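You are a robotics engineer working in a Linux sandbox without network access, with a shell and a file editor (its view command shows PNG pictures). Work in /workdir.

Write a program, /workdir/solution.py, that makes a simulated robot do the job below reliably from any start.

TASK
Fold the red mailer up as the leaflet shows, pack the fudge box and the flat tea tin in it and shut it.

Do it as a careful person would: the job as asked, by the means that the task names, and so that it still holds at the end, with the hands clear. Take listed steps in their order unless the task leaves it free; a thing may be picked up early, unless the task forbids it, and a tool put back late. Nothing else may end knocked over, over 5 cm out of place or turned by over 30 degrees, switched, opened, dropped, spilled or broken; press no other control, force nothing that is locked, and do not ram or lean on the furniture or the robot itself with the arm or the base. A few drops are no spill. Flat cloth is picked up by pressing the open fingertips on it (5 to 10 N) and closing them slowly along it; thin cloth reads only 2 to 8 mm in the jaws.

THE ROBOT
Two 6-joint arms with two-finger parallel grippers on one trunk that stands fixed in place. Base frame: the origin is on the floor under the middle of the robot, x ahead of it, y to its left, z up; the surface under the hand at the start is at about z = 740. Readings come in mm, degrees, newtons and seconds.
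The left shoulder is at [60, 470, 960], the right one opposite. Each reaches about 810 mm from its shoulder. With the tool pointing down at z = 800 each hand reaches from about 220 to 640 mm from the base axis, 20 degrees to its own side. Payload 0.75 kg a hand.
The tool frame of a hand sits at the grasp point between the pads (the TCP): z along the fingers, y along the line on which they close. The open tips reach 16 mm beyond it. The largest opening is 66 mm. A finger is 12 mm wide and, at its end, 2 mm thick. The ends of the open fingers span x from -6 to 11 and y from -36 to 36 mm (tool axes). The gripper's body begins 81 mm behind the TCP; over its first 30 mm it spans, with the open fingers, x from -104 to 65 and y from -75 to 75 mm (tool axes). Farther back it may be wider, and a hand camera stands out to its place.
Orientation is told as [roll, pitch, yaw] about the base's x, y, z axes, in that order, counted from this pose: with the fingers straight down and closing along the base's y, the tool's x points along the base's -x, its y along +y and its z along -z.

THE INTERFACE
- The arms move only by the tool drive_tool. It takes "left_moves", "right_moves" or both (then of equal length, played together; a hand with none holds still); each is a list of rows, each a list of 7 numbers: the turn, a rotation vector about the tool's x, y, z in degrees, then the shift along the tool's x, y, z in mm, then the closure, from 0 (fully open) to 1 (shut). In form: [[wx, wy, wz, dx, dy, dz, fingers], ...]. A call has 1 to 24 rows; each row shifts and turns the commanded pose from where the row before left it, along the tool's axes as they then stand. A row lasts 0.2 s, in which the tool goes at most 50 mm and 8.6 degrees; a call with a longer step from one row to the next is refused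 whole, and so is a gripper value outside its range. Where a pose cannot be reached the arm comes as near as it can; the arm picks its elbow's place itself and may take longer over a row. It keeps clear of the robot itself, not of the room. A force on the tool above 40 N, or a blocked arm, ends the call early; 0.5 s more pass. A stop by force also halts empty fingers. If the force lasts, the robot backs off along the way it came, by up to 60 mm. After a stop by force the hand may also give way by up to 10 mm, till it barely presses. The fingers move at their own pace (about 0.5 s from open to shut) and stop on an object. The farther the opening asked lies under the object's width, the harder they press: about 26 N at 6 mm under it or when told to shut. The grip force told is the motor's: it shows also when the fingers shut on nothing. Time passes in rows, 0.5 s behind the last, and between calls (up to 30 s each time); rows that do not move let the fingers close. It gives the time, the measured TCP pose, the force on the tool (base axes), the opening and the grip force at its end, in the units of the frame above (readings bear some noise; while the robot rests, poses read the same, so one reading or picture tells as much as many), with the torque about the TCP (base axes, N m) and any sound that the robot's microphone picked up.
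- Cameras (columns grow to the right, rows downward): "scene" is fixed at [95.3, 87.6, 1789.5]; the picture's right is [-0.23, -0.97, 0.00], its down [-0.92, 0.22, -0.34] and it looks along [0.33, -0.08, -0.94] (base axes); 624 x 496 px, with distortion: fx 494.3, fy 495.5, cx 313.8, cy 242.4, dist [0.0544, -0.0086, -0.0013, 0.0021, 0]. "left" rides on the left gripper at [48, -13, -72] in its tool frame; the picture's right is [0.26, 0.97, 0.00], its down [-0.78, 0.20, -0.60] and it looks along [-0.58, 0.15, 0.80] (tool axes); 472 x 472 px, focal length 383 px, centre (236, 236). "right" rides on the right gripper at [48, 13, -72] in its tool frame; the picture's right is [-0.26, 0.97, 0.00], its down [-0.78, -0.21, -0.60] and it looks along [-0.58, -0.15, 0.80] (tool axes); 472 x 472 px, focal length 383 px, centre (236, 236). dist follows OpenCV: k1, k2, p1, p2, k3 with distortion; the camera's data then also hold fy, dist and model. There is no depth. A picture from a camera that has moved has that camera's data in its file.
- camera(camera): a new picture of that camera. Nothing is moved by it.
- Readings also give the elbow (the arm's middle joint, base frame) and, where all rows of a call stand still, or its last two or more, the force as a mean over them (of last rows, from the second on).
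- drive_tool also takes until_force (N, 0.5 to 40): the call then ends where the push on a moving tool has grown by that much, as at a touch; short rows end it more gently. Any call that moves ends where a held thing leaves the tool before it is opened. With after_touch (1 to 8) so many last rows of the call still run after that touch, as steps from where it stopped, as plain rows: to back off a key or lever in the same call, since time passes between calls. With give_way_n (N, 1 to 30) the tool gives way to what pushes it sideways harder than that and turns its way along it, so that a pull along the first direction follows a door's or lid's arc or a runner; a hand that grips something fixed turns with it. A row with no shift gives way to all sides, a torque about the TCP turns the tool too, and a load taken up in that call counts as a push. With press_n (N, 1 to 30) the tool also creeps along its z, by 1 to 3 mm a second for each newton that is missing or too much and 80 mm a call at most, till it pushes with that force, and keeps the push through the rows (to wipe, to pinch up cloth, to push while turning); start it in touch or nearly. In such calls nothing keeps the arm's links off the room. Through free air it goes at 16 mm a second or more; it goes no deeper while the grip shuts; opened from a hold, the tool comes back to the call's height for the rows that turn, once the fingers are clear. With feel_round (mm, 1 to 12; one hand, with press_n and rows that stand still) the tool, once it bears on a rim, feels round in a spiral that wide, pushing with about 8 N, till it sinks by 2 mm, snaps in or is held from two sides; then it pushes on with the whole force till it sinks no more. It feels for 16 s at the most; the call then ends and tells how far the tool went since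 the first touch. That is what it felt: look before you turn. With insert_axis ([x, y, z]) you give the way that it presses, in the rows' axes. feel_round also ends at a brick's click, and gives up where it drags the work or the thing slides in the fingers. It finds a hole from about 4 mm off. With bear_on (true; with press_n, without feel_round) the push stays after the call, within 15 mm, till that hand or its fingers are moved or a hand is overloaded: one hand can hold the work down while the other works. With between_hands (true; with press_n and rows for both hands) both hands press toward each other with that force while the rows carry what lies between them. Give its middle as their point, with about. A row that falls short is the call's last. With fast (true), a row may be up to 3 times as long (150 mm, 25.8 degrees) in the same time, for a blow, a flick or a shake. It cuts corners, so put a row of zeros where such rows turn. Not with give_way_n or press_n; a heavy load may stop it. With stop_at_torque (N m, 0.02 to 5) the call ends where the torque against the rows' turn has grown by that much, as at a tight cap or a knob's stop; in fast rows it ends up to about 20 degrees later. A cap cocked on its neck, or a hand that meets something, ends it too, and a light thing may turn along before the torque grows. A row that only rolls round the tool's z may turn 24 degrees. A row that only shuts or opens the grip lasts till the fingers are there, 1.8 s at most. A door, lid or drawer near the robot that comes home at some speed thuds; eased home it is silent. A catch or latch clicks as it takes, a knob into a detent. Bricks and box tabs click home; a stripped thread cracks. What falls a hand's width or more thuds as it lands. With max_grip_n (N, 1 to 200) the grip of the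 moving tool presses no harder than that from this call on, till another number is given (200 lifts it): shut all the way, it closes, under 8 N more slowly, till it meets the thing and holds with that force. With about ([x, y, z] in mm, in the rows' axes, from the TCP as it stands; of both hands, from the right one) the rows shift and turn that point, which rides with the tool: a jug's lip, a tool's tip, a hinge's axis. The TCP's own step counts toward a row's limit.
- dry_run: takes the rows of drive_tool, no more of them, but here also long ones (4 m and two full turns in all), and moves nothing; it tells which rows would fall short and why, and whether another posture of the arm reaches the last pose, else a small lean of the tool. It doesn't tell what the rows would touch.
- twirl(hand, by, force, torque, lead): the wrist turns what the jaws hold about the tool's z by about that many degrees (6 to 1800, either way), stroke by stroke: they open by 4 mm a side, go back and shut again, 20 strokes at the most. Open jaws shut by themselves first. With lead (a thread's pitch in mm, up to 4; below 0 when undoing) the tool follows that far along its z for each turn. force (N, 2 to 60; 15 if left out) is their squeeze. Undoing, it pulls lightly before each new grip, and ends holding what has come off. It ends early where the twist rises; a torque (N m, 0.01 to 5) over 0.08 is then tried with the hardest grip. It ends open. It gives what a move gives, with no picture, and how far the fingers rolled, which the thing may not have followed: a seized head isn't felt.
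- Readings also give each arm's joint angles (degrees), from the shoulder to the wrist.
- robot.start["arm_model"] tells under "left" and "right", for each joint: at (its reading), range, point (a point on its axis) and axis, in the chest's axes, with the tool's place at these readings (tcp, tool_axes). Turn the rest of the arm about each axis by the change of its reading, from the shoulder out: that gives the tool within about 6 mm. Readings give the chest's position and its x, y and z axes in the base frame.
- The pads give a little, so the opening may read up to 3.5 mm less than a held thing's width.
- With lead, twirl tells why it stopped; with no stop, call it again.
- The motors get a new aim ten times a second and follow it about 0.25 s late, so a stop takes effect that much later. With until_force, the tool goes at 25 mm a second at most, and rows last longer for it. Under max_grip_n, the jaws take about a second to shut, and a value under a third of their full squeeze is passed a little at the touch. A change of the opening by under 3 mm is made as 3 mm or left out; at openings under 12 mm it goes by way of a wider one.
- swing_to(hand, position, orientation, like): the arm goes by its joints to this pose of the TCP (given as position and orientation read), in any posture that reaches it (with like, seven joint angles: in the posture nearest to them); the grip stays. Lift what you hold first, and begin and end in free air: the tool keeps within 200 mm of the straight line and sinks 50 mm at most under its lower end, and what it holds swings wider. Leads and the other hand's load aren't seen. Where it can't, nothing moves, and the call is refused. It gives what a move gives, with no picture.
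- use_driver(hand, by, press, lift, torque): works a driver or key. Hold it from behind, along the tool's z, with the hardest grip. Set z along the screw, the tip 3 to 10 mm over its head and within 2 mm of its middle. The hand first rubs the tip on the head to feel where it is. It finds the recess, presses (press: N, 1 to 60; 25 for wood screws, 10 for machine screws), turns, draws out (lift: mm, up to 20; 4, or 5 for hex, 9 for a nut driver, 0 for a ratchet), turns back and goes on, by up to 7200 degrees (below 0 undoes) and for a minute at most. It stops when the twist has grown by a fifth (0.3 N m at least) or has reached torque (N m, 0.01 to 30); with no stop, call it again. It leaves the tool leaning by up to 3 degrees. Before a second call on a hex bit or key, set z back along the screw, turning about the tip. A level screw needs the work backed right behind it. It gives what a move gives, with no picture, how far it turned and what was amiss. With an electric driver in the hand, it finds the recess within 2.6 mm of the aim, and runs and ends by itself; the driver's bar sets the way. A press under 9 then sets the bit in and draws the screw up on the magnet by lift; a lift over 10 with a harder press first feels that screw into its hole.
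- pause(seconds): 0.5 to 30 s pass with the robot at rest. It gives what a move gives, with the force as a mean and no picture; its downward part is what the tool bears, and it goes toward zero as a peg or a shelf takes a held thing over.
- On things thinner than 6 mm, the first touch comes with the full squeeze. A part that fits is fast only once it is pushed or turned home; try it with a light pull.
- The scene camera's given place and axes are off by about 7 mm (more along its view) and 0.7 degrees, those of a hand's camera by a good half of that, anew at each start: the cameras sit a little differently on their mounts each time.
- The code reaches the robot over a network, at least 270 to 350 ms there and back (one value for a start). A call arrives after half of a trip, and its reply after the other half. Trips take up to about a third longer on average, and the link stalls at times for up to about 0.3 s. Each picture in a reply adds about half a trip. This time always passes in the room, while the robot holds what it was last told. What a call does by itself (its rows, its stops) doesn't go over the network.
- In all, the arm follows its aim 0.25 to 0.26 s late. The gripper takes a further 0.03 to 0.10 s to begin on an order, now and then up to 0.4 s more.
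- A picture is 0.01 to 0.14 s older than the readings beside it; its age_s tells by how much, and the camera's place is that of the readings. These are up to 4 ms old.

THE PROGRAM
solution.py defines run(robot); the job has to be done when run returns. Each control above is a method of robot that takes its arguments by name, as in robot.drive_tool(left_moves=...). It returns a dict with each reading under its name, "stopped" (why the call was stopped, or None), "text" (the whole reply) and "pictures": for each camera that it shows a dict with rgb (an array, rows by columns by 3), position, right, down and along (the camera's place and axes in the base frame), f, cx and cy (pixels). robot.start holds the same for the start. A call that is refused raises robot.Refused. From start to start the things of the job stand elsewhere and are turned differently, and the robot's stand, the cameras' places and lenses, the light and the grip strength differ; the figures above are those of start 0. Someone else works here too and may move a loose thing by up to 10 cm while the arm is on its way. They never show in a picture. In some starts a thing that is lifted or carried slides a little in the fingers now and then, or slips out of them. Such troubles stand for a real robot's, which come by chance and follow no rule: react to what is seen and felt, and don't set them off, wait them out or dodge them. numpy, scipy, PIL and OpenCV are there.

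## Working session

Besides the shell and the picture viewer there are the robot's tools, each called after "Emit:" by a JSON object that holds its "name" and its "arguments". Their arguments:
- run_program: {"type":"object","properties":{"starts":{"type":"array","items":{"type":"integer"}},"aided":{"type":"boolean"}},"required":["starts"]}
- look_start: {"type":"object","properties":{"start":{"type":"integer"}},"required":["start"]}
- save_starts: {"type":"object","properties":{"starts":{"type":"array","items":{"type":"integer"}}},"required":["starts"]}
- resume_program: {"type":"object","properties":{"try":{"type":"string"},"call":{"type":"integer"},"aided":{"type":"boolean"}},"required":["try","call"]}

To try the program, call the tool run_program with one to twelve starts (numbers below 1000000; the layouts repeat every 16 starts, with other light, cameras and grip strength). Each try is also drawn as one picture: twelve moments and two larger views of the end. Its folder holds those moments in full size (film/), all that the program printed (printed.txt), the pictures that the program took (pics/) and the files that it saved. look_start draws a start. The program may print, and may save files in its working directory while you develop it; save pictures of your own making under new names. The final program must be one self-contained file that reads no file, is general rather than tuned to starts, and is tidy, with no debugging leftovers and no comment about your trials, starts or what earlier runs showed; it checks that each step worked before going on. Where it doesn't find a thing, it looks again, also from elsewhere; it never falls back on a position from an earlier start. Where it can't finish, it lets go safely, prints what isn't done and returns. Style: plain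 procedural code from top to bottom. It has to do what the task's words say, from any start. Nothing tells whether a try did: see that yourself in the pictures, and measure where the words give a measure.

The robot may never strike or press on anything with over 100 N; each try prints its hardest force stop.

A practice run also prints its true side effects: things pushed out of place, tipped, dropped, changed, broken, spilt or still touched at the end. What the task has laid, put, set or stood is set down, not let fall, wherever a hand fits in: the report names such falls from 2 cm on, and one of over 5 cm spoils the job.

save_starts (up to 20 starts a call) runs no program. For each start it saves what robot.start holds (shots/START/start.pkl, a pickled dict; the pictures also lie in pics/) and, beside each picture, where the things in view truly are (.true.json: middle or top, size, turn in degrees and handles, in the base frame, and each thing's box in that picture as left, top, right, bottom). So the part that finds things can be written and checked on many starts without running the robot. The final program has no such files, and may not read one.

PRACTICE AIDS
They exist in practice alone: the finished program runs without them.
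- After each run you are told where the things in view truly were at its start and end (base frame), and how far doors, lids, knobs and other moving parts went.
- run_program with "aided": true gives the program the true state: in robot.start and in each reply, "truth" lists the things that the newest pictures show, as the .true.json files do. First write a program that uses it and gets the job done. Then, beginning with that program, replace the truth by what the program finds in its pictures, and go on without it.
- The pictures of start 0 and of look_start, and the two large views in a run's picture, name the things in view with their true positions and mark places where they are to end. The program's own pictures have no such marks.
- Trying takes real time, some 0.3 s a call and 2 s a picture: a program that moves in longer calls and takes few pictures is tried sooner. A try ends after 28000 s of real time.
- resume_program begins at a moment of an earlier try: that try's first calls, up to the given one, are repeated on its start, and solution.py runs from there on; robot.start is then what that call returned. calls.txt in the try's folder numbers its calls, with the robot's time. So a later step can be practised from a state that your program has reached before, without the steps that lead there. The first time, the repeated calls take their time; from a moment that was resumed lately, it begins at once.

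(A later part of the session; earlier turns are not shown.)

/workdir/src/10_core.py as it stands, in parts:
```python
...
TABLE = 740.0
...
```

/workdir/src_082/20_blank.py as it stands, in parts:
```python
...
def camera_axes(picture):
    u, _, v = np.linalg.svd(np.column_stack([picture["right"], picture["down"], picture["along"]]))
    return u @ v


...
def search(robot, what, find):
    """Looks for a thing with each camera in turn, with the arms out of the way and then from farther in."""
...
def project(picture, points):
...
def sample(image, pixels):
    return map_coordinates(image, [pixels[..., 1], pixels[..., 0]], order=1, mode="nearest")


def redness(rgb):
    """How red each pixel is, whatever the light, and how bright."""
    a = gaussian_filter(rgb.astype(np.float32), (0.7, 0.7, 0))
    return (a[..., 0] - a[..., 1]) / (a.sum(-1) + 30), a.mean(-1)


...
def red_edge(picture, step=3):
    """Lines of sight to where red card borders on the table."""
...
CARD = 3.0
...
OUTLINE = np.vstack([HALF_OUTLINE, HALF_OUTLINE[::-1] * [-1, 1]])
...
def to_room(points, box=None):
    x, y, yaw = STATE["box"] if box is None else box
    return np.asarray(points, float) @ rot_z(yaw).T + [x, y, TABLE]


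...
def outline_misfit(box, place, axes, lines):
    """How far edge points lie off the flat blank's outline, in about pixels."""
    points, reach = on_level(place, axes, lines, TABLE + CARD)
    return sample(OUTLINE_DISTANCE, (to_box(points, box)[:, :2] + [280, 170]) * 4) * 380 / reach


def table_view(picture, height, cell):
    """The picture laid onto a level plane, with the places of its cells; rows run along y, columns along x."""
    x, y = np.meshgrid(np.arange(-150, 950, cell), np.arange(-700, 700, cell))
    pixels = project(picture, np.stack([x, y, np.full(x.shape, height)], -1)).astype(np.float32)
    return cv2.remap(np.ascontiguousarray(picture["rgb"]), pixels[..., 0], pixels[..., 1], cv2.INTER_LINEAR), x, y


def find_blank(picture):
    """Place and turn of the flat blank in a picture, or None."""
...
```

Emit:
{"name": "run_program", "arguments": {"starts": [1004], "aided": true}}

```text
start 1004: the program ran to its end; ended at 157 s after 66 calls; force stops 0; side effects: none; picture: runs/083_start1004/film.png
truly, at the start (base frame, mm): red mailer middle [372.0, -49.0, 741.0], turned -102.0 degrees; red mailer inside top [376.0, -50.0, 743.0], turned -102.0 degrees; flat tea tin middle [360.0, -397.0, 748.0], turned 118.0 degrees; red mailer left inner wall middle [411.0, 128.0, 741.0], turned to -0.0 degrees (shut 90.0, open 0.0); red mailer left wall top middle [404.0, 97.0, 741.0], turned to -0.0 degrees (shut 90.0, open 0.0); red mailer left outer wall middle [397.0, 66.0, 741.0], turned to -0.0 degrees (shut 90.0, open 0.0); red mailer left front ear middle [318.0, 72.0, 741.0], turned to -0.0 degrees (shut 90.0, open 0.0); red mailer left back ear middle [472.0, 39.0, 741.0], turned to 0.0 degrees (shut 90.0, open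 0.0); red mailer front wall middle [294.0, -32.0, 741.0], turned to 0.0 degrees (shut 90.0, open 0.0); red mailer right outer wall middle [348.0, -164.0, 741.0], turned to -0.0 degrees (shut 90.0, open 0.0); red mailer right wall top middle [341.0, -196.0, 741.0], turned to -0.0 degrees (shut 90.0, open 0.0); red mailer left lid wing middle [549.0, 13.0, 741.0], turned to 0.0 degrees (shut 90.0, open 0.0); red mailer right front ear middle [272.0, -138.0, 741.0], turned to -0.0 degrees (shut 90.0, open 0.0); red mailer right inner wall middle [334.0, -226.0, 741.0], turned to -0.0 degrees (shut 90.0, open 0.0); red mailer back wall middle [451.0, -66.0, 741.0], turned to -0.0 degrees (shut 90.0, open 0.0); red mailer right back ear middle [427.0, -171.0, 741.0], turned to 0.0 degrees (shut 90.0, open 0.0)
truly, at the end (base frame, mm): red mailer middle [372.0, -49.0, 741.0], turned -102.0 degrees; fudge box middle [351.0, 414.0, 748.0], turned 106.0 degrees; red mailer inside top [376.0, -50.0, 743.0], turned -102.0 degrees; flat tea tin middle [360.0, -397.0, 748.0], turned 118.0 degrees; red mailer right inner wall middle [334.0, -226.0, 741.0], turned to -0.0 degrees (shut 90.0, open 0.0); red mailer right wall top middle [341.0, -196.0, 741.0], turned to -0.0 degrees (shut 90.0, open 0.0); red mailer right back ear middle [427.0, -171.0, 741.0], turned to 0.0 degrees (shut 90.0, open 0.0); red mailer right outer wall middle [348.0, -164.0, 741.0], turned to -0.0 degrees (shut 90.0, open 0.0); red mailer right lid wing middle [508.0, -179.0, 741.0], turned to 0.0 degrees (shut 90.0, open 0.0); red mailer left inner wall middle [411.0, 128.0, 741.0], turned to -0.0 degrees (shut 90.0, open 0.0); red mailer right front ear middle [272.0, -138.0, 741.0], turned to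 -0.0 degrees (shut 90.0, open 0.0); red mailer left wall top middle [404.0, 97.0, 741.0], turned to -0.0 degrees (shut 90.0, open 0.0); red mailer left front ear middle [318.0, 72.0, 741.0], turned to -0.0 degrees (shut 90.0, open 0.0); red mailer left outer wall middle [397.0, 66.0, 741.0], turned to -0.0 degrees (shut 90.0, open 0.0); red mailer back wall middle [451.0, -66.0, 741.0], turned to -0.0 degrees (shut 90.0, open 0.0); red mailer lid middle [528.0, -83.0, 741.0], turned to -0.0 degrees (shut 90.0, open 0.0)
truly, parts that move: red mailer left inner wall turns from 90 (shut) to 0 (open) degrees: -0 at the start, -0 to -0 on the way, -0 at the end; red mailer left wall top turns from 90 (shut) to 0 (open) degrees: -0 at the start, -0 to -0 on the way, -0 at the end; red mailer left outer wall turns from 90 (shut) to 0 (open) degrees: -0 at the start, -0 to -0 on the way, -0 at the end; red mailer left front ear turns from 90 (shut) to 0 (open) degrees: -0 at the start, -0 to -0 on the way, -0 at the end; red mailer left back ear turns from 90 (shut) to 0 (open) degrees: 0 at the start, 0 to 0 on the way, 0 at the end; red mailer front wall turns from 90 (shut) to 0 (open) degrees: 0 at the start, 0 to 0 on the way, 0 at the end; red mailer right outer wall turns from 90 (shut) to 0 (open) degrees: -0 at the start, -0 to -0 on the way, -0 at the end; red mailer right wall top turns from 90 (shut) to 0 (open) degrees: -0 at the start, -0 to -0 on the way, -0 at the end
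   .. blank [ 348.2  -63.7 -105.8] [ 348.2  -63.7 -105.8]
   .. misfit [3.6 0.7 0.5 0.7 0.6 0.8 0.6 1.1 0.9 0.5 0.5 1.1 0.6 1.5 0.7 0.8]
[55 117s] calibrated |  box 372 -49 741 yaw -102 tilt 0
   ** 60 fudge scene top 757.0 0.66 [366.9 470.8 106.1] [351.0, 414.0, 748.0] 106.0
   ** 61 flat  scene top 757.0 0.91 [ 380.  -372.9  118.9] [360.0, -397.0, 748.0] 118.0
   ~~ 66 agree 0.58 box [ 367.2  -51.1 -102.9] err [0. 0. 0.] 
failed the mailer does not look as it should
[66 155s] end |  box 372 -49 741 yaw -102 tilt 0
```

```bash
cd /workdir && grep -h "misfit" runs/07[68]*/log.txt runs/06[03]*/log.txt | awk '{print $3}' | tr -d '[' | sort -n | tr '\n' ' '; echo; grep -h " blank" runs/07[68]*/log.txt | head -30; ls runs/083_start1004/pics | head -8; cat runs/083_start1004/pics/*scene.json | head -60
```

```text
   0.2 0.2 0.2 0.3 0.3 0.3 0.3 0.3 0.3 0.3 0.3 0.3 0.3 0.3 0.3 0.3 0.3 0.3 0.3 0.3 0.3 0.3 0.3 0.3 0.3 0.3 0.3 0.3 0.4 0.4 0.4 0.4 0.4 0.4 0.4 0.4 0.4 0.4 0.4 0.5 
   .. blank [416.3 -10.1 130.8] [416.3 -10.1 130.8]
   .. blank [ 356.9   46.8 -101.8] [ 356.9   46.8 -101.8]
   .. blank [398.2 -33.7 -16.9] [398.1 -33.7 -16.9]
   .. blank [ 388.5   80.1 -153.7] [ 388.5   80.2 -153.7]
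   .. blank [322.2  17.1 -88.2] [322.2  17.1 -88.2]
   .. blank [361.3  87.4 -74.7] [361.3  87.3 -74.7]
   .. blank [243.7  20.  -57.2] [243.7  20.  -57.2]
   .. blank [ 320.8  129.1 -104.3] [ 320.8  129.1 -104.2]
   .. blank [388.4 -24.7 -51.9] [388.4 -24.7 -51.9]
   .. blank [ 386.3  -43.3 -102.2] [ 386.2  -43.3 -102.2]
   .. blank [ 357.    71.  -100.6] [ 357.1   71.1 -100.6]
   .. blank [431.4   1.5 131. ] [431.4   1.5 131. ]
   .. blank [ 326.7   47.7 -102. ] [ 326.7   47.7 -102. ]
   .. blank [369.8 -43.8 -23.8] [370.3 -44.1 -23.7]
   .. blank [ 394.4   88.3 -153.8] [ 394.3   88.3 -153.8]
   .. blank [343.3  29.4 -88. ] [343.3  29.5 -88. ]
   .. blank [371.8  92.1 -74.9] [371.8  92.1 -74.9]
   .. blank [244.   27.7 -56.8] [244.1  27.7 -56.8]
   .. blank [401.2   6.5  27. ] [401.2   6.5  27. ]
   .. blank [ 340.9  128.3 -104.5] [ 340.9  128.4 -104.5]
   .. blank [370.9 -13.6 -51.9] [370.8 -13.5 -51.9]
   .. blank [ 341.4  -74.9 -136.3] [ 341.4  -74.9 -136.3]
   .. blank [ 406.2   84.9 -145.7] [ 406.2   84.9 -145.8]
   .. blank [329.4  -5.1 -78.8] [329.4  -5.2 -78.7]
000_left.json
000_left.png
000_right.json
000_right.png
000_scene.json
000_scene.png
003_scene.json
003_scene.png
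{"position": [214.2, -661.1, 1556.8], "right": [0.9743, -0.2254, 0.0], "down": [-0.1742, -0.7528, -0.6348], "along": [0.1431, 0.6185, -0.7727], "f": 479.1, "cx": 313.8, "cy": 242.4, "fy": 480.3, "dist": [0.0544, -0.0086, -0.0013, 0.0021, 0], "model": "radial", "age_s": 0.03}{"position": [214.2, -661.1, 1556.8], "right": [0.9743, -0.2254, 0.0], "down": [-0.1742, -0.7528, -0.6348], "along": [0.1431, 0.6185, -0.7727], "f": 479.1, "cx": 313.8, "cy": 242.4, "fy": 480.3, "dist": [0.0544, -0.0086, -0.0013, 0.0021, 0], "model": "radial", "age_s": 0.041}{"position": [214.2, -661.1, 1556.8], "right": [0.9743, -0.2254, 0.0], "down": [-0.1742, -0.7528, -0.6348], "along": [0.1431, 0.6185, -0.7727], "f": 479.1, "cx": 313.8, "cy": 242.4, "fy": 480.3, "dist": [0.0544, -0.0086, -0.0013, 0.0021, 0], "model": "radial", "age_s": 0.047}{"position": [214.2, -661.1, 1556.8], "right": [0.9743, -0.2254, 0.0], "down": [-0.1742, -0.7528, -0.6348], "along": [0.1431, 0.6185, -0.7727], "f": 479.1, "cx": 313.8, "cy": 242.4, "fy": 480.3, "dist": [0.0544, -0.0086, -0.0013, 0.0021, 0], "model": "radial", "age_s": 0.048}{"position": [214.2, -661.1, 1556.8], "right": [0.9743, -0.2254, 0.0], "down": [-0.1742, -0.7528, -0.6348], "along": [0.1431, 0.6185, -0.7727], "f": 479.1, "cx": 313.8, "cy": 242.4, "fy": 480.3, "dist": [0.0544, -0.0086, -0.0013, 0.0021, 0], "model": "radial", "age_s": 0.034}{"position": [214.2, -661.1, 1556.8], "right": [0.9743, -0.2254, 0.0], "down": [-0.1742, -0.7528, -0.6348], "along": [0.1431, 0.6185, -0.7727], "f": 479.1, "cx": 313.8, "cy": 242.4, "fy": 480.3, "dist": [0.0544, -0.0086, -0.0013, 0.0021, 0], "model": "radial", "age_s": 0.04}{"position": [214.2, -661.1, 1556.8], "right": [0.9743, -0.2254, 0.0], "down": [-0.1742, -0.7528, -0.6348], "along": [0.1431, 0.6185, -0.7727], "f":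 479.1, "cx": 313.8, "cy": 242.4, "fy": 480.3, "dist": [0.0544, -0.0086, -0.0013, 0.0021, 0], "model": "radial", "age_s": 0.036}{"position": [214.2, -661.1, 1556.8], "right": [0.9743, -0.2254, 0.0], "down": [-0.1742, -0.7528, -0.6348], "along": [0.1431, 0.6185, -0.7727], "f": 479.1, "cx": 313.8, "cy": 242.4, "fy": 480.3, "dist": [0.0544, -0.0086, -0.0013, 0.0021, 0], "model": "radial", "age_s": 0.027}{"position": [214.2, -661.1, 1556.8], "right": [0.9743, -0.2254, 0.0], "down": [-0.1742, -0.7528, -0.6348], "along": [0.1431, 0.6185, -0.7727], "f": 479.1, "cx": 313.8, "cy": 242.4, "fy": 480.3, "dist": [0.0544, -0.0086, -0.0013, 0.0021, 0], "model": "radial", "age_s": 0.05}{"position": [214.2, -661.1, 1556.8], "right": [0.9743, -0.2254, 0.0], "down": [-0.1742, -0.7528, -0.6348], "along": [0.1431, 0.6185, -0.7727], "f": 479.1, "cx": 313.8, "cy": 242.4, "fy": 480.3, "dist": [0.0544, -0.0086, -0.0013, 0.0021, 0], "model": "radial", "age_s": 0.034}{"position": [214.2, -661.1, 1556.8], "right": [0.9743, -0.2254, 0.0], "down": [-0.1742, -0.7528, -0.6348], "along": [0.1431, 0.6185, -0.7727], "f": 479.1, "cx": 313.8, "cy": 242.4, "fy": 480.3, "dist": [0.0544, -0.0086, -0.0013, 0.0021, 0], "model": "radial", "age_s": 0.023}
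```

```bash
cd /workdir && ls dev | tr '\n' ' ' | cut -c1-1500; echo; ls shots | tr '\n' ' '; cat > dev/fb.py <<'E'
import sys,json,glob
exec(''.join(open(f).read() for f in sorted(glob.glob('/workdir/src/*.py'))))
def load(path):
    p=json.load(open(path+'.json')); p={k:(np.array(v) if isinstance(v,list) else v) for k,v in p.items()}
    p['rgb']=cv2.imread(path+'.png')[...,::-1].copy(); p['name']=path.split('_')[-1]; p['place']=p['position']; p['axes']=camera_axes(p); return p
if __name__=='__main__':
    p=load('runs/083_start1004/pics/003_scene')
    b=find_blank(p); print(b)
    lines=red_edge(p,1); m=outline_misfit(b,p['place'],p['axes'],lines); print(len(lines),np.percentile(np.abs(m),[25,50,75,90]))
    im=cv2.resize(p['rgb'][...,::-1],None,fx=4,fy=4,interpolation=cv2.INTER_CUBIC).copy()
    px=project(p,to_room(np.c_[OUTLINE,np.full(len(OUTLINE),CARD)],b))
    cv2.polylines(im,[np.round((px+.375)*4).astype(np.int32)],True,(0,255,0),1)
    e=project(p,p['place']+lines@p['axes'].T*500)
    for q in e: cv2.circle(im,tuple(np.round((q+.375)*4).astype(int)),1,(255,0,0),-1)
    lo=np.maximum(px.min(0)*4-150,0).astype(int); hi=(px.max(0)*4+150).astype(int)
    cv2.imwrite('/tmp/fb.png',im[lo[1]:hi[1],lo[0]:hi[0]])
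E
python3 dev/fb.py
```

```text
b.sh cal1.py cal2.py dragfit.py drift.py dry.py dryfull.py e.py e1.py e10.py e11.py e12.py e13.py e14.py e15.py e16.py e17.py e18.py e19.py e2.py e20.py e21.py e22.py e23.py e24.py e25.py e26.py e27.py e28.py e3.py e4.py e5.py e51.py e6.py e7.py e8.py e9.py final.py full.py geo.py harness.py ieval.py kin.py lib0.py log.py mont.py opt.py p53.py p54.py p55.py p60.py p61.py p63.py p64.py p65.py p66.py p68.py p69.py p71.py p72.py p75.py p76.py p77.py p81.py r2.py reach.py rl.sh rs.py src_052 sum.sh t1.py t2.py t3.py vall.py veval.py vis.py vis0.py 

0 1 10 11 12 13 14 15 2 3 4 5 6 7 8 9 NoneTraceback (most recent call last):
  File "/workdir/dev/fb.py", line 9, in <module>
    lines=red_edge(p,1); m=outline_misfit(b,p['place'],p['axes'],lines); print(len(lines),np.percentile(np.abs(m),[25,50,75,90]))
                           ~~~~~~~~~~~~~~^^^^^^^^^^^^^^^^^^^^^^^^^^^^^^
  File "<string>", line 543, in outline_misfit
  File "<string>", line 536, in to_box
KeyError: 'box'
```

View /tmp/fb.png

```text
The path /tmp/fb.png does not exist. Please provide a valid path.
```

```bash
cd /workdir && cat > /tmp/a.py <<'E'
exec(open('dev/fb.py').read().split("if __name__")[0])
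p=load('runs/083_start1004/pics/003_scene')
view,x,y=table_view(p,TABLE+CARD,4.0); red,_=redness(view)
wood=(view[...,0].astype(float)>1.25*view[...,2]+8)&(red<0.17)
r,_=redness(p['rgb'])
px=project(p,np.array([[372,-49,743],[500,-83,743],[450,-300,740],[300,250,740]])); print(sample(r,px),[p['rgb'][int(b),int(a)] for a,b in px])
a=p['rgb'][...,::-1]; m=np.dstack([(r>0.2)*255,(r>0.17)*255,np.clip(r*800,0,255)]).astype(np.uint8)
cv2.imwrite('/tmp/fb.png',np.hstack([a,m]))
E
python3 /tmp/a.py
```

```text
[0.00840777 0.01007771 0.07002541 0.06130147] [array([57, 55, 51], dtype=uint8), array([61, 59, 54], dtype=uint8), array([185, 151, 105], dtype=uint8), array([194, 161, 119], dtype=uint8)]
```

View /tmp/fb.png

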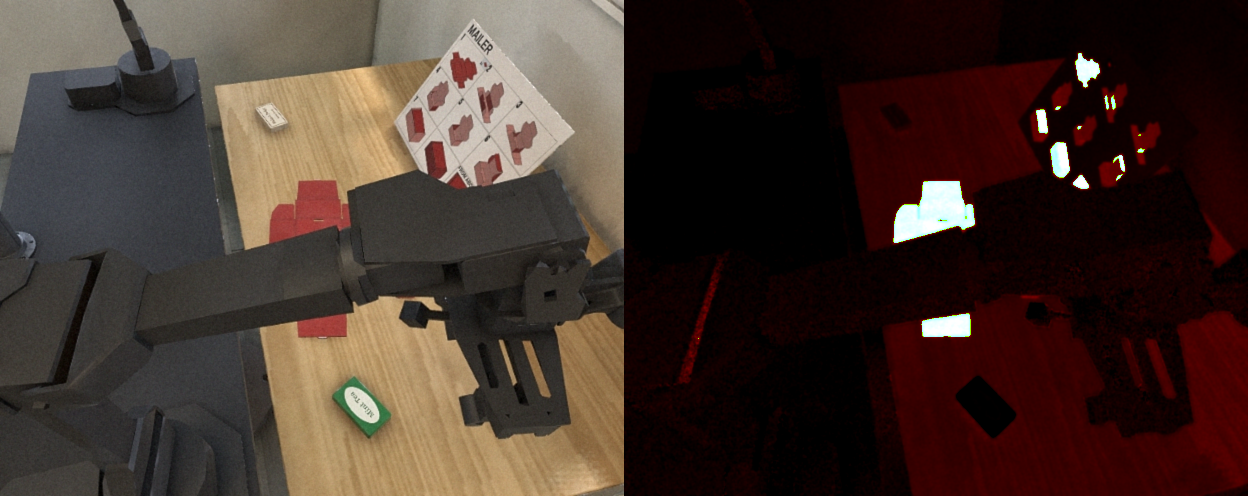

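```bash
cd /workdir && python3 - <<'E'
import glob,json,re,numpy as np
d={}
for f in glob.glob('runs/*/pics/000_scene.json'):
    m=re.search(r'start(\d+)',f)
    if m: d[int(m.group(1))]=json.load(open(f))
for s in sorted(d,key=lambda s:(s%16,s)):
    p=d[s]; a=np.array(p['along']); hit=np.array(p['position'])+a*(740-p['position'][2])/a[2]
    print(s%16,s,np.round(p['position']).astype(int),np.round(hit[:2]).astype(int),round(p['f']),end=' | ')
E
```

```text
0 0 [  95   88 1790] [459   1] 494 | 0 16 [ 228  218 1819] [366  -2] 501 | 0 32 [  31  355 2103] [381 -45] 670 | 0 48 [  89  259 2142] [394 -52] 670 | 0 64 [ 107  158 1776] [484 -51] 500 | 0 1008 [ 165   70 1815] [517  -9] 495 | 1 1 [  81  117 1733] [320 -10] 418 | 1 17 [ 154  108 1754] [295 -35] 377 | 1 49 [  49 -121 2083] [323  75] 668 | 1 65 [  49   61 1726] [353  -6] 459 | 1 1009 [  49  -34 1724] [341  89] 488 | 2 2 [ -77   74 2112] [497 169] 670 | 2 18 [ 220   30 1836] [336 148] 474 | 2 50 [ 207    5 1832] [319 136] 492 | 2 66 [ 195  716 1563] [457  41] 501 | 2 1010 [  19  324 2120] [435   1] 670 | 3 3 [ 185  -71 1738] [400  26] 482 | 3 19 [ 209  -13 1751] [420  38] 502 | 3 51 [ 266  -31 1763] [448  40] 597 | 3 67 [ 137 -204 2071] [400  -9] 670 | 3 1011 [ 312  -68 1767] [463  42] 535 | 4 4 [ -17 -127 2052] [339  62] 670 | 4 36 [  27    3 1706] [407  24] 553 | 4 52 [ -14 -159 2049] [331  57] 670 | 4 68 [ 155  -83 1740] [307  53] 451 | 5 5 [ 236 -200 1734] [380  44] 421 | 5 21 [   5   96 2076] [433 -20] 670 | 5 53 [  59   -4 1722] [399  47] 552 | 5 69 [  91 -208 2071] [365  53] 630 | 6 6 [  97  -71 1847] [197 -37] 365 | 6 38 [ 169 -344 1804] [248 -61] 443 | 6 54 [ 155  -39 1859] [170   7] 386 | 6 70 [ 180 -226 1840] [173 -16] 452 | 7 7 [  23  -70 2149] [262  99] 588 | 7 39 [ 121   70 1818] [281  -9] 409 | 7 71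 [ 149  111 1822] [238  51] 368 | 8 8 [ 176   37 1807] [363  54] 538 | 8 40 [  34  182 1761] [267  26] 420 | 8 56 [ 163  124 1802] [323  -3] 335 | 8 72 [ 181  -33 1804] [248  48] 393 | 8 1000 [ 224  102 1813] [220  25] 456 | 9 9 [  95 -159 1806] [279 -14] 470 | 9 41 [ 203 -360 1782] [380  14] 468 | 9 57 [  23  -54 1788] [404   3] 464 | 9 73 [ 194 -157 1833] [350  37] 506 | 9 1001 [  16   52 1782] [382 -58] 488 | 10 10 [  88 -154 1834] [216  -6] 376 | 10 26 [ -37 -138 1792] [305 -11] 466 | 10 42 [-395  513 1851] [ 342 -140] 670 | 10 74 [-150 -218 2116] [270  37] 608 | 10 1002 [ 142 -168 1845] [255  21] 332 | 11 11 [ 179 -202 1727] [441  48] 526 | 11 43 [  90 -128 2087] [464  52] 670 | 11 75 [ 130 -318 2056] [414  38] 670 | 11 1003 [ 261  -17 1776] [443  27] 568 | 12 12 [  72 -151 1792] [321  37] 417 | 12 28 [  24  -87 2154] [469  27] 670 | 12 60 [  85  140 1801] [370 -47] 482 | 12 1004 [ 214 -661 1557] [365  -7] 479 | 13 13 [ 218   48 1848] [291 101] 444 | 13 45 [ 165 -143 1827] [261 119] 410 | 13 77 [ 202   -6 1847] [279  86] 423 | 13 1005 [ 139 -145 1821] [261  93] 436 | 14 14 [  37 -177 2030] [407  87] 654 | 14 30 [  96 -173 2048] [386  84] 629 | 14 62 [  52 -223 2025] [391  89] 642 | 14 1006 [  17  -52 2039] [455  65] 670 | 15 15 [ 212  -95 1856] [418 -24] 527 | 15 31 [  38  103 2167] [391 -50] 670 | 15 47 [ 196   44 1849] [286 -75] 453 | 15 1007 [ 173   85 1839] [283 -84] 444 | 
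```

Emit:
{"name": "save_starts", "arguments": {"starts": [2000,2001,2002,2003,2004,2005,2006,2007,2008,2009,2010,2011,2012,2013,2014,2015,2016,2017,2018,2019]}}

```text
shots/2000: start.pkl, pics/000_scene.true.json, pics/000_right.true.json, pics/000_left.true.json
shots/2001: start.pkl, pics/000_scene.true.json, pics/000_right.true.json, pics/000_left.true.json
shots/2002: start.pkl, pics/000_scene.true.json, pics/000_right.true.json, pics/000_left.true.json
shots/2003: start.pkl, pics/000_scene.true.json, pics/000_right.true.json, pics/000_left.true.json
shots/2004: start.pkl, pics/000_scene.true.json, pics/000_right.true.json, pics/000_left.true.json
shots/2005: start.pkl, pics/000_scene.true.json, pics/000_right.true.json, pics/000_left.true.json
shots/2006: start.pkl, pics/000_scene.true.json, pics/000_right.true.json, pics/000_left.true.json
shots/2007: start.pkl, pics/000_scene.true.json, pics/000_right.true.json, pics/000_left.true.json
shots/2008: start.pkl, pics/000_scene.true.json, pics/000_right.true.json, pics/000_left.true.json
shots/2009: start.pkl, pics/000_scene.true.json, pics/000_right.true.json, pics/000_left.true.json
shots/2010: start.pkl, pics/000_scene.true.json, pics/000_right.true.json, pics/000_left.true.json
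shots/2011: start.pkl, pics/000_scene.true.json, pics/000_right.true.json, pics/000_left.true.json
shots/2012: start.pkl, pics/000_scene.true.json, pics/000_right.true.json, pics/000_left.true.json
shots/2013: start.pkl, pics/000_scene.true.json, pics/000_right.true.json, pics/000_left.true.json
shots/2014: start.pkl, pics/000_scene.true.json, pics/000_right.true.json, pics/000_left.true.json
shots/2015: start.pkl, pics/000_scene.true.json, pics/000_right.true.json, pics/000_left.true.json
shots/2016: start.pkl, pics/000_scene.true.json, pics/000_right.true.json, pics/000_left.true.json
shots/2017: start.pkl, pics/000_scene.true.json, pics/000_right.true.json, pics/000_left.true.json
shots/2018: start.pkl, pics/000_scene.true.json, pics/000_right.true.json, pics/000_left.true.json
shots/2019: start.pkl, pics/000_scene.true.json, pics/000_right.true.json, pics/000_left.true.json
```

Emit:
{"name": "save_starts", "arguments": {"starts": [2020,2021,2022,2023,2024,2025,2026,2027,2028,2029,2030,2031,2032,2033,2034,2035,2036,2037,2038,2039]}}

```text
shots/2020: start.pkl, pics/000_scene.true.json, pics/000_right.true.json, pics/000_left.true.json
shots/2021: start.pkl, pics/000_scene.true.json, pics/000_right.true.json, pics/000_left.true.json
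shots/2022: start.pkl, pics/000_scene.true.json, pics/000_right.true.json, pics/000_left.true.json
shots/2023: start.pkl, pics/000_scene.true.json, pics/000_right.true.json, pics/000_left.true.json
shots/2024: start.pkl, pics/000_scene.true.json, pics/000_right.true.json, pics/000_left.true.json
shots/2025: start.pkl, pics/000_scene.true.json, pics/000_right.true.json, pics/000_left.true.json
shots/2026: start.pkl, pics/000_scene.true.json, pics/000_right.true.json, pics/000_left.true.json
shots/2027: start.pkl, pics/000_scene.true.json, pics/000_right.true.json, pics/000_left.true.json
shots/2028: start.pkl, pics/000_scene.true.json, pics/000_right.true.json, pics/000_left.true.json
shots/2029: start.pkl, pics/000_scene.true.json, pics/000_right.true.json, pics/000_left.true.json
shots/2030: start.pkl, pics/000_scene.true.json, pics/000_right.true.json, pics/000_left.true.json
shots/2031: start.pkl, pics/000_scene.true.json, pics/000_right.true.json, pics/000_left.true.json
shots/2032: start.pkl, pics/000_scene.true.json, pics/000_right.true.json, pics/000_left.true.json
shots/2033: start.pkl, pics/000_scene.true.json, pics/000_right.true.json, pics/000_left.true.json
shots/2034: start.pkl, pics/000_scene.true.json, pics/000_right.true.json, pics/000_left.true.json
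shots/2035: start.pkl, pics/000_scene.true.json, pics/000_right.true.json, pics/000_left.true.json
shots/2036: start.pkl, pics/000_scene.true.json, pics/000_right.true.json, pics/000_left.true.json
shots/2037: start.pkl, pics/000_scene.true.json, pics/000_right.true.json, pics/000_left.true.json
shots/2038: start.pkl, pics/000_scene.true.json, pics/000_right.true.json, pics/000_left.true.json
shots/2039: start.pkl, pics/000_scene.true.json, pics/000_right.true.json, pics/000_left.true.json
```

Emit:
{"name": "save_starts", "arguments": {"starts": [2040,2041,2042,2043,2044,2045,2046,2047,2048,2049,2050,2051,2052,2053,2054,2055,2056,2057,2058,2059]}}

```text
shots/2040: start.pkl, pics/000_scene.true.json, pics/000_right.true.json, pics/000_left.true.json
shots/2041: start.pkl, pics/000_scene.true.json, pics/000_right.true.json, pics/000_left.true.json
shots/2042: start.pkl, pics/000_scene.true.json, pics/000_right.true.json, pics/000_left.true.json
shots/2043: start.pkl, pics/000_scene.true.json, pics/000_right.true.json, pics/000_left.true.json
shots/2044: start.pkl, pics/000_scene.true.json, pics/000_right.true.json, pics/000_left.true.json
shots/2045: start.pkl, pics/000_scene.true.json, pics/000_right.true.json, pics/000_left.true.json
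shots/2046: start.pkl, pics/000_scene.true.json, pics/000_right.true.json, pics/000_left.true.json
shots/2047: start.pkl, pics/000_scene.true.json, pics/000_right.true.json, pics/000_left.true.json
shots/2048: start.pkl, pics/000_scene.true.json, pics/000_right.true.json, pics/000_left.true.json
shots/2049: start.pkl, pics/000_scene.true.json, pics/000_right.true.json, pics/000_left.true.json
shots/2050: start.pkl, pics/000_scene.true.json, pics/000_right.true.json, pics/000_left.true.json
shots/2051: start.pkl, pics/000_scene.true.json, pics/000_right.true.json, pics/000_left.true.json
shots/2052: start.pkl, pics/000_scene.true.json, pics/000_right.true.json, pics/000_left.true.json
shots/2053: start.pkl, pics/000_scene.true.json, pics/000_right.true.json, pics/000_left.true.json
shots/2054: start.pkl, pics/000_scene.true.json, pics/000_right.true.json, pics/000_left.true.json
shots/2055: start.pkl, pics/000_scene.true.json, pics/000_right.true.json, pics/000_left.true.json
shots/2056: start.pkl, pics/000_scene.true.json, pics/000_right.true.json, pics/000_left.true.json
shots/2057: start.pkl, pics/000_scene.true.json, pics/000_right.true.json, pics/000_left.true.json
shots/2058: start.pkl, pics/000_scene.true.json, pics/000_right.true.json, pics/000_left.true.json
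shots/2059: start.pkl, pics/000_scene.true.json, pics/000_right.true.json, pics/000_left.true.json
```

Emit:
{"name": "save_starts", "arguments": {"starts": [2060,2061,2062,2063,2064,2065,2066,2067,2068,2069,2070,2071,2072,2073,2074,2075,2076,2077,2078,2079]}}

```text
shots/2060: start.pkl, pics/000_scene.true.json, pics/000_right.true.json, pics/000_left.true.json
shots/2061: start.pkl, pics/000_scene.true.json, pics/000_right.true.json, pics/000_left.true.json
shots/2062: start.pkl, pics/000_scene.true.json, pics/000_right.true.json, pics/000_left.true.json
shots/2063: start.pkl, pics/000_scene.true.json, pics/000_right.true.json, pics/000_left.true.json
shots/2064: start.pkl, pics/000_scene.true.json, pics/000_right.true.json, pics/000_left.true.json
shots/2065: start.pkl, pics/000_scene.true.json, pics/000_right.true.json, pics/000_left.true.json
shots/2066: start.pkl, pics/000_scene.true.json, pics/000_right.true.json, pics/000_left.true.json
shots/2067: start.pkl, pics/000_scene.true.json, pics/000_right.true.json, pics/000_left.true.json
shots/2068: start.pkl, pics/000_scene.true.json, pics/000_right.true.json, pics/000_left.true.json
shots/2069: start.pkl, pics/000_scene.true.json, pics/000_right.true.json, pics/000_left.true.json
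shots/2070: start.pkl, pics/000_scene.true.json, pics/000_right.true.json, pics/000_left.true.json
shots/2071: start.pkl, pics/000_scene.true.json, pics/000_right.true.json, pics/000_left.true.json
shots/2072: start.pkl, pics/000_scene.true.json, pics/000_right.true.json, pics/000_left.true.json
shots/2073: start.pkl, pics/000_scene.true.json, pics/000_right.true.json, pics/000_left.true.json
shots/2074: start.pkl, pics/000_scene.true.json, pics/000_right.true.json, pics/000_left.true.json
shots/2075: start.pkl, pics/000_scene.true.json, pics/000_right.true.json, pics/000_left.true.json
shots/2076: start.pkl, pics/000_scene.true.json, pics/000_right.true.json, pics/000_left.true.json
shots/2077: start.pkl, pics/000_scene.true.json, pics/000_right.true.json, pics/000_left.true.json
shots/2078: start.pkl, pics/000_scene.true.json, pics/000_right.true.json, pics/000_left.true.json
shots/2079: start.pkl, pics/000_scene.true.json, pics/000_right.true.json, pics/000_left.true.json
```

Emit:
{"name": "save_starts", "arguments": {"starts": [2080,2081,2082,2083,2084,2085,2086,2087,2088,2089,2090,2091,2092,2093,2094,2095,2096,2097,2098,2099]}}

```text
shots/2080: start.pkl, pics/000_scene.true.json, pics/000_right.true.json, pics/000_left.true.json
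shots/2081: start.pkl, pics/000_scene.true.json, pics/000_right.true.json, pics/000_left.true.json
shots/2082: start.pkl, pics/000_scene.true.json, pics/000_right.true.json, pics/000_left.true.json
shots/2083: start.pkl, pics/000_scene.true.json, pics/000_right.true.json, pics/000_left.true.json
shots/2084: start.pkl, pics/000_scene.true.json, pics/000_right.true.json, pics/000_left.true.json
shots/2085: start.pkl, pics/000_scene.true.json, pics/000_right.true.json, pics/000_left.true.json
shots/2086: start.pkl, pics/000_scene.true.json, pics/000_right.true.json, pics/000_left.true.json
shots/2087: start.pkl, pics/000_scene.true.json, pics/000_right.true.json, pics/000_left.true.json
shots/2088: start.pkl, pics/000_scene.true.json, pics/000_right.true.json, pics/000_left.true.json
shots/2089: start.pkl, pics/000_scene.true.json, pics/000_right.true.json, pics/000_left.true.json
shots/2090: start.pkl, pics/000_scene.true.json, pics/000_right.true.json, pics/000_left.true.json
shots/2091: start.pkl, pics/000_scene.true.json, pics/000_right.true.json, pics/000_left.true.json
shots/2092: start.pkl, pics/000_scene.true.json, pics/000_right.true.json, pics/000_left.true.json
shots/2093: start.pkl, pics/000_scene.true.json, pics/000_right.true.json, pics/000_left.true.json
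shots/2094: start.pkl, pics/000_scene.true.json, pics/000_right.true.json, pics/000_left.true.json
shots/2095: start.pkl, pics/000_scene.true.json, pics/000_right.true.json, pics/000_left.true.json
shots/2096: start.pkl, pics/000_scene.true.json, pics/000_right.true.json, pics/000_left.true.json
shots/2097: start.pkl, pics/000_scene.true.json, pics/000_right.true.json, pics/000_left.true.json
shots/2098: start.pkl, pics/000_scene.true.json, pics/000_right.true.json, pics/000_left.true.json
shots/2099: start.pkl, pics/000_scene.true.json, pics/000_right.true.json, pics/000_left.true.json
```

Emit:
{"name": "save_starts", "arguments": {"starts": [2100,2101,2102,2103,2104,2105,2106,2107,2108,2109,2110,2111,2112,2113,2114,2115,2116,2117,2118,2119]}}

```text
shots/2100: start.pkl, pics/000_scene.true.json, pics/000_right.true.json, pics/000_left.true.json
shots/2101: start.pkl, pics/000_scene.true.json, pics/000_right.true.json, pics/000_left.true.json
shots/2102: start.pkl, pics/000_scene.true.json, pics/000_right.true.json, pics/000_left.true.json
shots/2103: start.pkl, pics/000_scene.true.json, pics/000_right.true.json, pics/000_left.true.json
shots/2104: start.pkl, pics/000_scene.true.json, pics/000_right.true.json, pics/000_left.true.json
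shots/2105: start.pkl, pics/000_scene.true.json, pics/000_right.true.json, pics/000_left.true.json
shots/2106: start.pkl, pics/000_scene.true.json, pics/000_right.true.json, pics/000_left.true.json
shots/2107: start.pkl, pics/000_scene.true.json, pics/000_right.true.json, pics/000_left.true.json
shots/2108: start.pkl, pics/000_scene.true.json, pics/000_right.true.json, pics/000_left.true.json
shots/2109: start.pkl, pics/000_scene.true.json, pics/000_right.true.json, pics/000_left.true.json
shots/2110: start.pkl, pics/000_scene.true.json, pics/000_right.true.json, pics/000_left.true.json
shots/2111: start.pkl, pics/000_scene.true.json, pics/000_right.true.json, pics/000_left.true.json
shots/2112: start.pkl, pics/000_scene.true.json, pics/000_right.true.json, pics/000_left.true.json
shots/2113: start.pkl, pics/000_scene.true.json, pics/000_right.true.json, pics/000_left.true.json
shots/2114: start.pkl, pics/000_scene.true.json, pics/000_right.true.json, pics/000_left.true.json
shots/2115: start.pkl, pics/000_scene.true.json, pics/000_right.true.json, pics/000_left.true.json
shots/2116: start.pkl, pics/000_scene.true.json, pics/000_right.true.json, pics/000_left.true.json
shots/2117: start.pkl, pics/000_scene.true.json, pics/000_right.true.json, pics/000_left.true.json
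shots/2118: start.pkl, pics/000_scene.true.json, pics/000_right.true.json, pics/000_left.true.json
shots/2119: start.pkl, pics/000_scene.true.json, pics/000_right.true.json, pics/000_left.true.json
```

Emit:
{"name": "save_starts", "arguments": {"starts": [2120,2121,2122,2123,2124,2125,2126,2127,2128,2129,2130,2131,2132,2133,2134,2135,2136,2137,2138,2139]}}

```text
shots/2120: start.pkl, pics/000_scene.true.json, pics/000_right.true.json, pics/000_left.true.json
shots/2121: start.pkl, pics/000_scene.true.json, pics/000_right.true.json, pics/000_left.true.json
shots/2122: start.pkl, pics/000_scene.true.json, pics/000_right.true.json, pics/000_left.true.json
shots/2123: start.pkl, pics/000_scene.true.json, pics/000_right.true.json, pics/000_left.true.json
shots/2124: start.pkl, pics/000_scene.true.json, pics/000_right.true.json, pics/000_left.true.json
shots/2125: start.pkl, pics/000_scene.true.json, pics/000_right.true.json, pics/000_left.true.json
shots/2126: start.pkl, pics/000_scene.true.json, pics/000_right.true.json, pics/000_left.true.json
shots/2127: start.pkl, pics/000_scene.true.json, pics/000_right.true.json, pics/000_left.true.json
shots/2128: start.pkl, pics/000_scene.true.json, pics/000_right.true.json, pics/000_left.true.json
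shots/2129: start.pkl, pics/000_scene.true.json, pics/000_right.true.json, pics/000_left.true.json
shots/2130: start.pkl, pics/000_scene.true.json, pics/000_right.true.json, pics/000_left.true.json
shots/2131: start.pkl, pics/000_scene.true.json, pics/000_right.true.json, pics/000_left.true.json
shots/2132: start.pkl, pics/000_scene.true.json, pics/000_right.true.json, pics/000_left.true.json
shots/2133: start.pkl, pics/000_scene.true.json, pics/000_right.true.json, pics/000_left.true.json
shots/2134: start.pkl, pics/000_scene.true.json, pics/000_right.true.json, pics/000_left.true.json
shots/2135: start.pkl, pics/000_scene.true.json, pics/000_right.true.json, pics/000_left.true.json
shots/2136: start.pkl, pics/000_scene.true.json, pics/000_right.true.json, pics/000_left.true.json
shots/2137: start.pkl, pics/000_scene.true.json, pics/000_right.true.json, pics/000_left.true.json
shots/2138: start.pkl, pics/000_scene.true.json, pics/000_right.true.json, pics/000_left.true.json
shots/2139: start.pkl, pics/000_scene.true.json, pics/000_right.true.json, pics/000_left.true.json
```

```bash
cd /workdir && cat > dev/cams.py <<'E'
import glob,json,re,numpy as np,pickle
rows=[]
for f in glob.glob('shots/2???/start.pkl'):
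    s=int(f.split('/')[1]); st=pickle.load(open(f,'rb')); p=st['pictures']['scene']; pos=np.array(p['position']); a=np.array(p['along']); hit=pos+a*(740-pos[2])/a[2]
    rows.append((round(np.degrees(np.arccos(-a[2]))),s,s%16,np.round(pos).astype(int).tolist(),np.round(hit[:2]).astype(int).tolist(),round(p['f'])))
rows.sort(reverse=True); print(len(rows))
for r in rows[:22]: print(r)
E
python3 dev/cams.py
```

```text
140
(72, 2091, 11, [71, -1098, 1253], [615, 339], 670)
(56, 2083, 3, [-150, 512, 1338], [450, -139], 659)
(52, 2003, 3, [289, -685, 1374], [490, 89], 526)
(49, 2011, 11, [312, -685, 1414], [442, 73], 589)
(42, 2095, 15, [-355, 487, 1850], [480, -84], 670)
(41, 2060, 12, [264, 748, 1491], [389, 110], 540)
(40, 2063, 15, [-487, 678, 2190], [454, -88], 670)
(35, 2034, 2, [262, 654, 1636], [508, 72], 489)
(23, 2037, 5, [42, 101, 1716], [440, -13], 542)
(22, 2128, 0, [-9, 111, 2124], [540, -21], 670)
(22, 2076, 12, [-124, -122, 2098], [403, 56], 658)
(22, 2061, 13, [-126, -113, 2111], [365, 121], 670)
(22, 2053, 5, [-74, 106, 2047], [449, -21], 670)
(22, 2002, 2, [90, 182, 1794], [484, 4], 627)
(21, 2081, 1, [-109, 49, 2041], [398, 8], 670)
(21, 2051, 3, [111, 115, 1715], [427, -81], 461)
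(20, 2135, 7, [-151, -72, 2091], [309, 110], 670)
(20, 2093, 13, [18, 20, 1798], [402, 109], 543)
(20, 2092, 12, [123, -153, 1808], [396, 111], 512)
(20, 2066, 2, [44, 9, 1782], [364, 207], 521)
(20, 2065, 1, [7, 92, 1707], [343, -18], 451)
(20, 2048, 0, [39, 292, 2120], [407, -54], 670)
```

```bash
cd /workdir && python3 - <<'E'
import pickle,cv2,numpy as np
ims=[]
for s in (2091,2083,2003,2011,2095,2060,2063,2034):
    st=pickle.load(open(f'shots/{s}/start.pkl','rb')); im=np.ascontiguousarray(st['pictures']['scene']['rgb'][...,::-1]); cv2.putText(im,str(s),(5,25),0,.8,(0,255,255),2); ims.append(cv2.resize(im,None,fx=.8,fy=.8,interpolation=cv2.INTER_AREA))
ims.append(np.zeros_like(ims[0]))
cv2.imwrite('/tmp/m.png',np.vstack([np.hstack(ims[i:i+3]) for i in (0,3,6)]))
E
```

```text
(no output)
```

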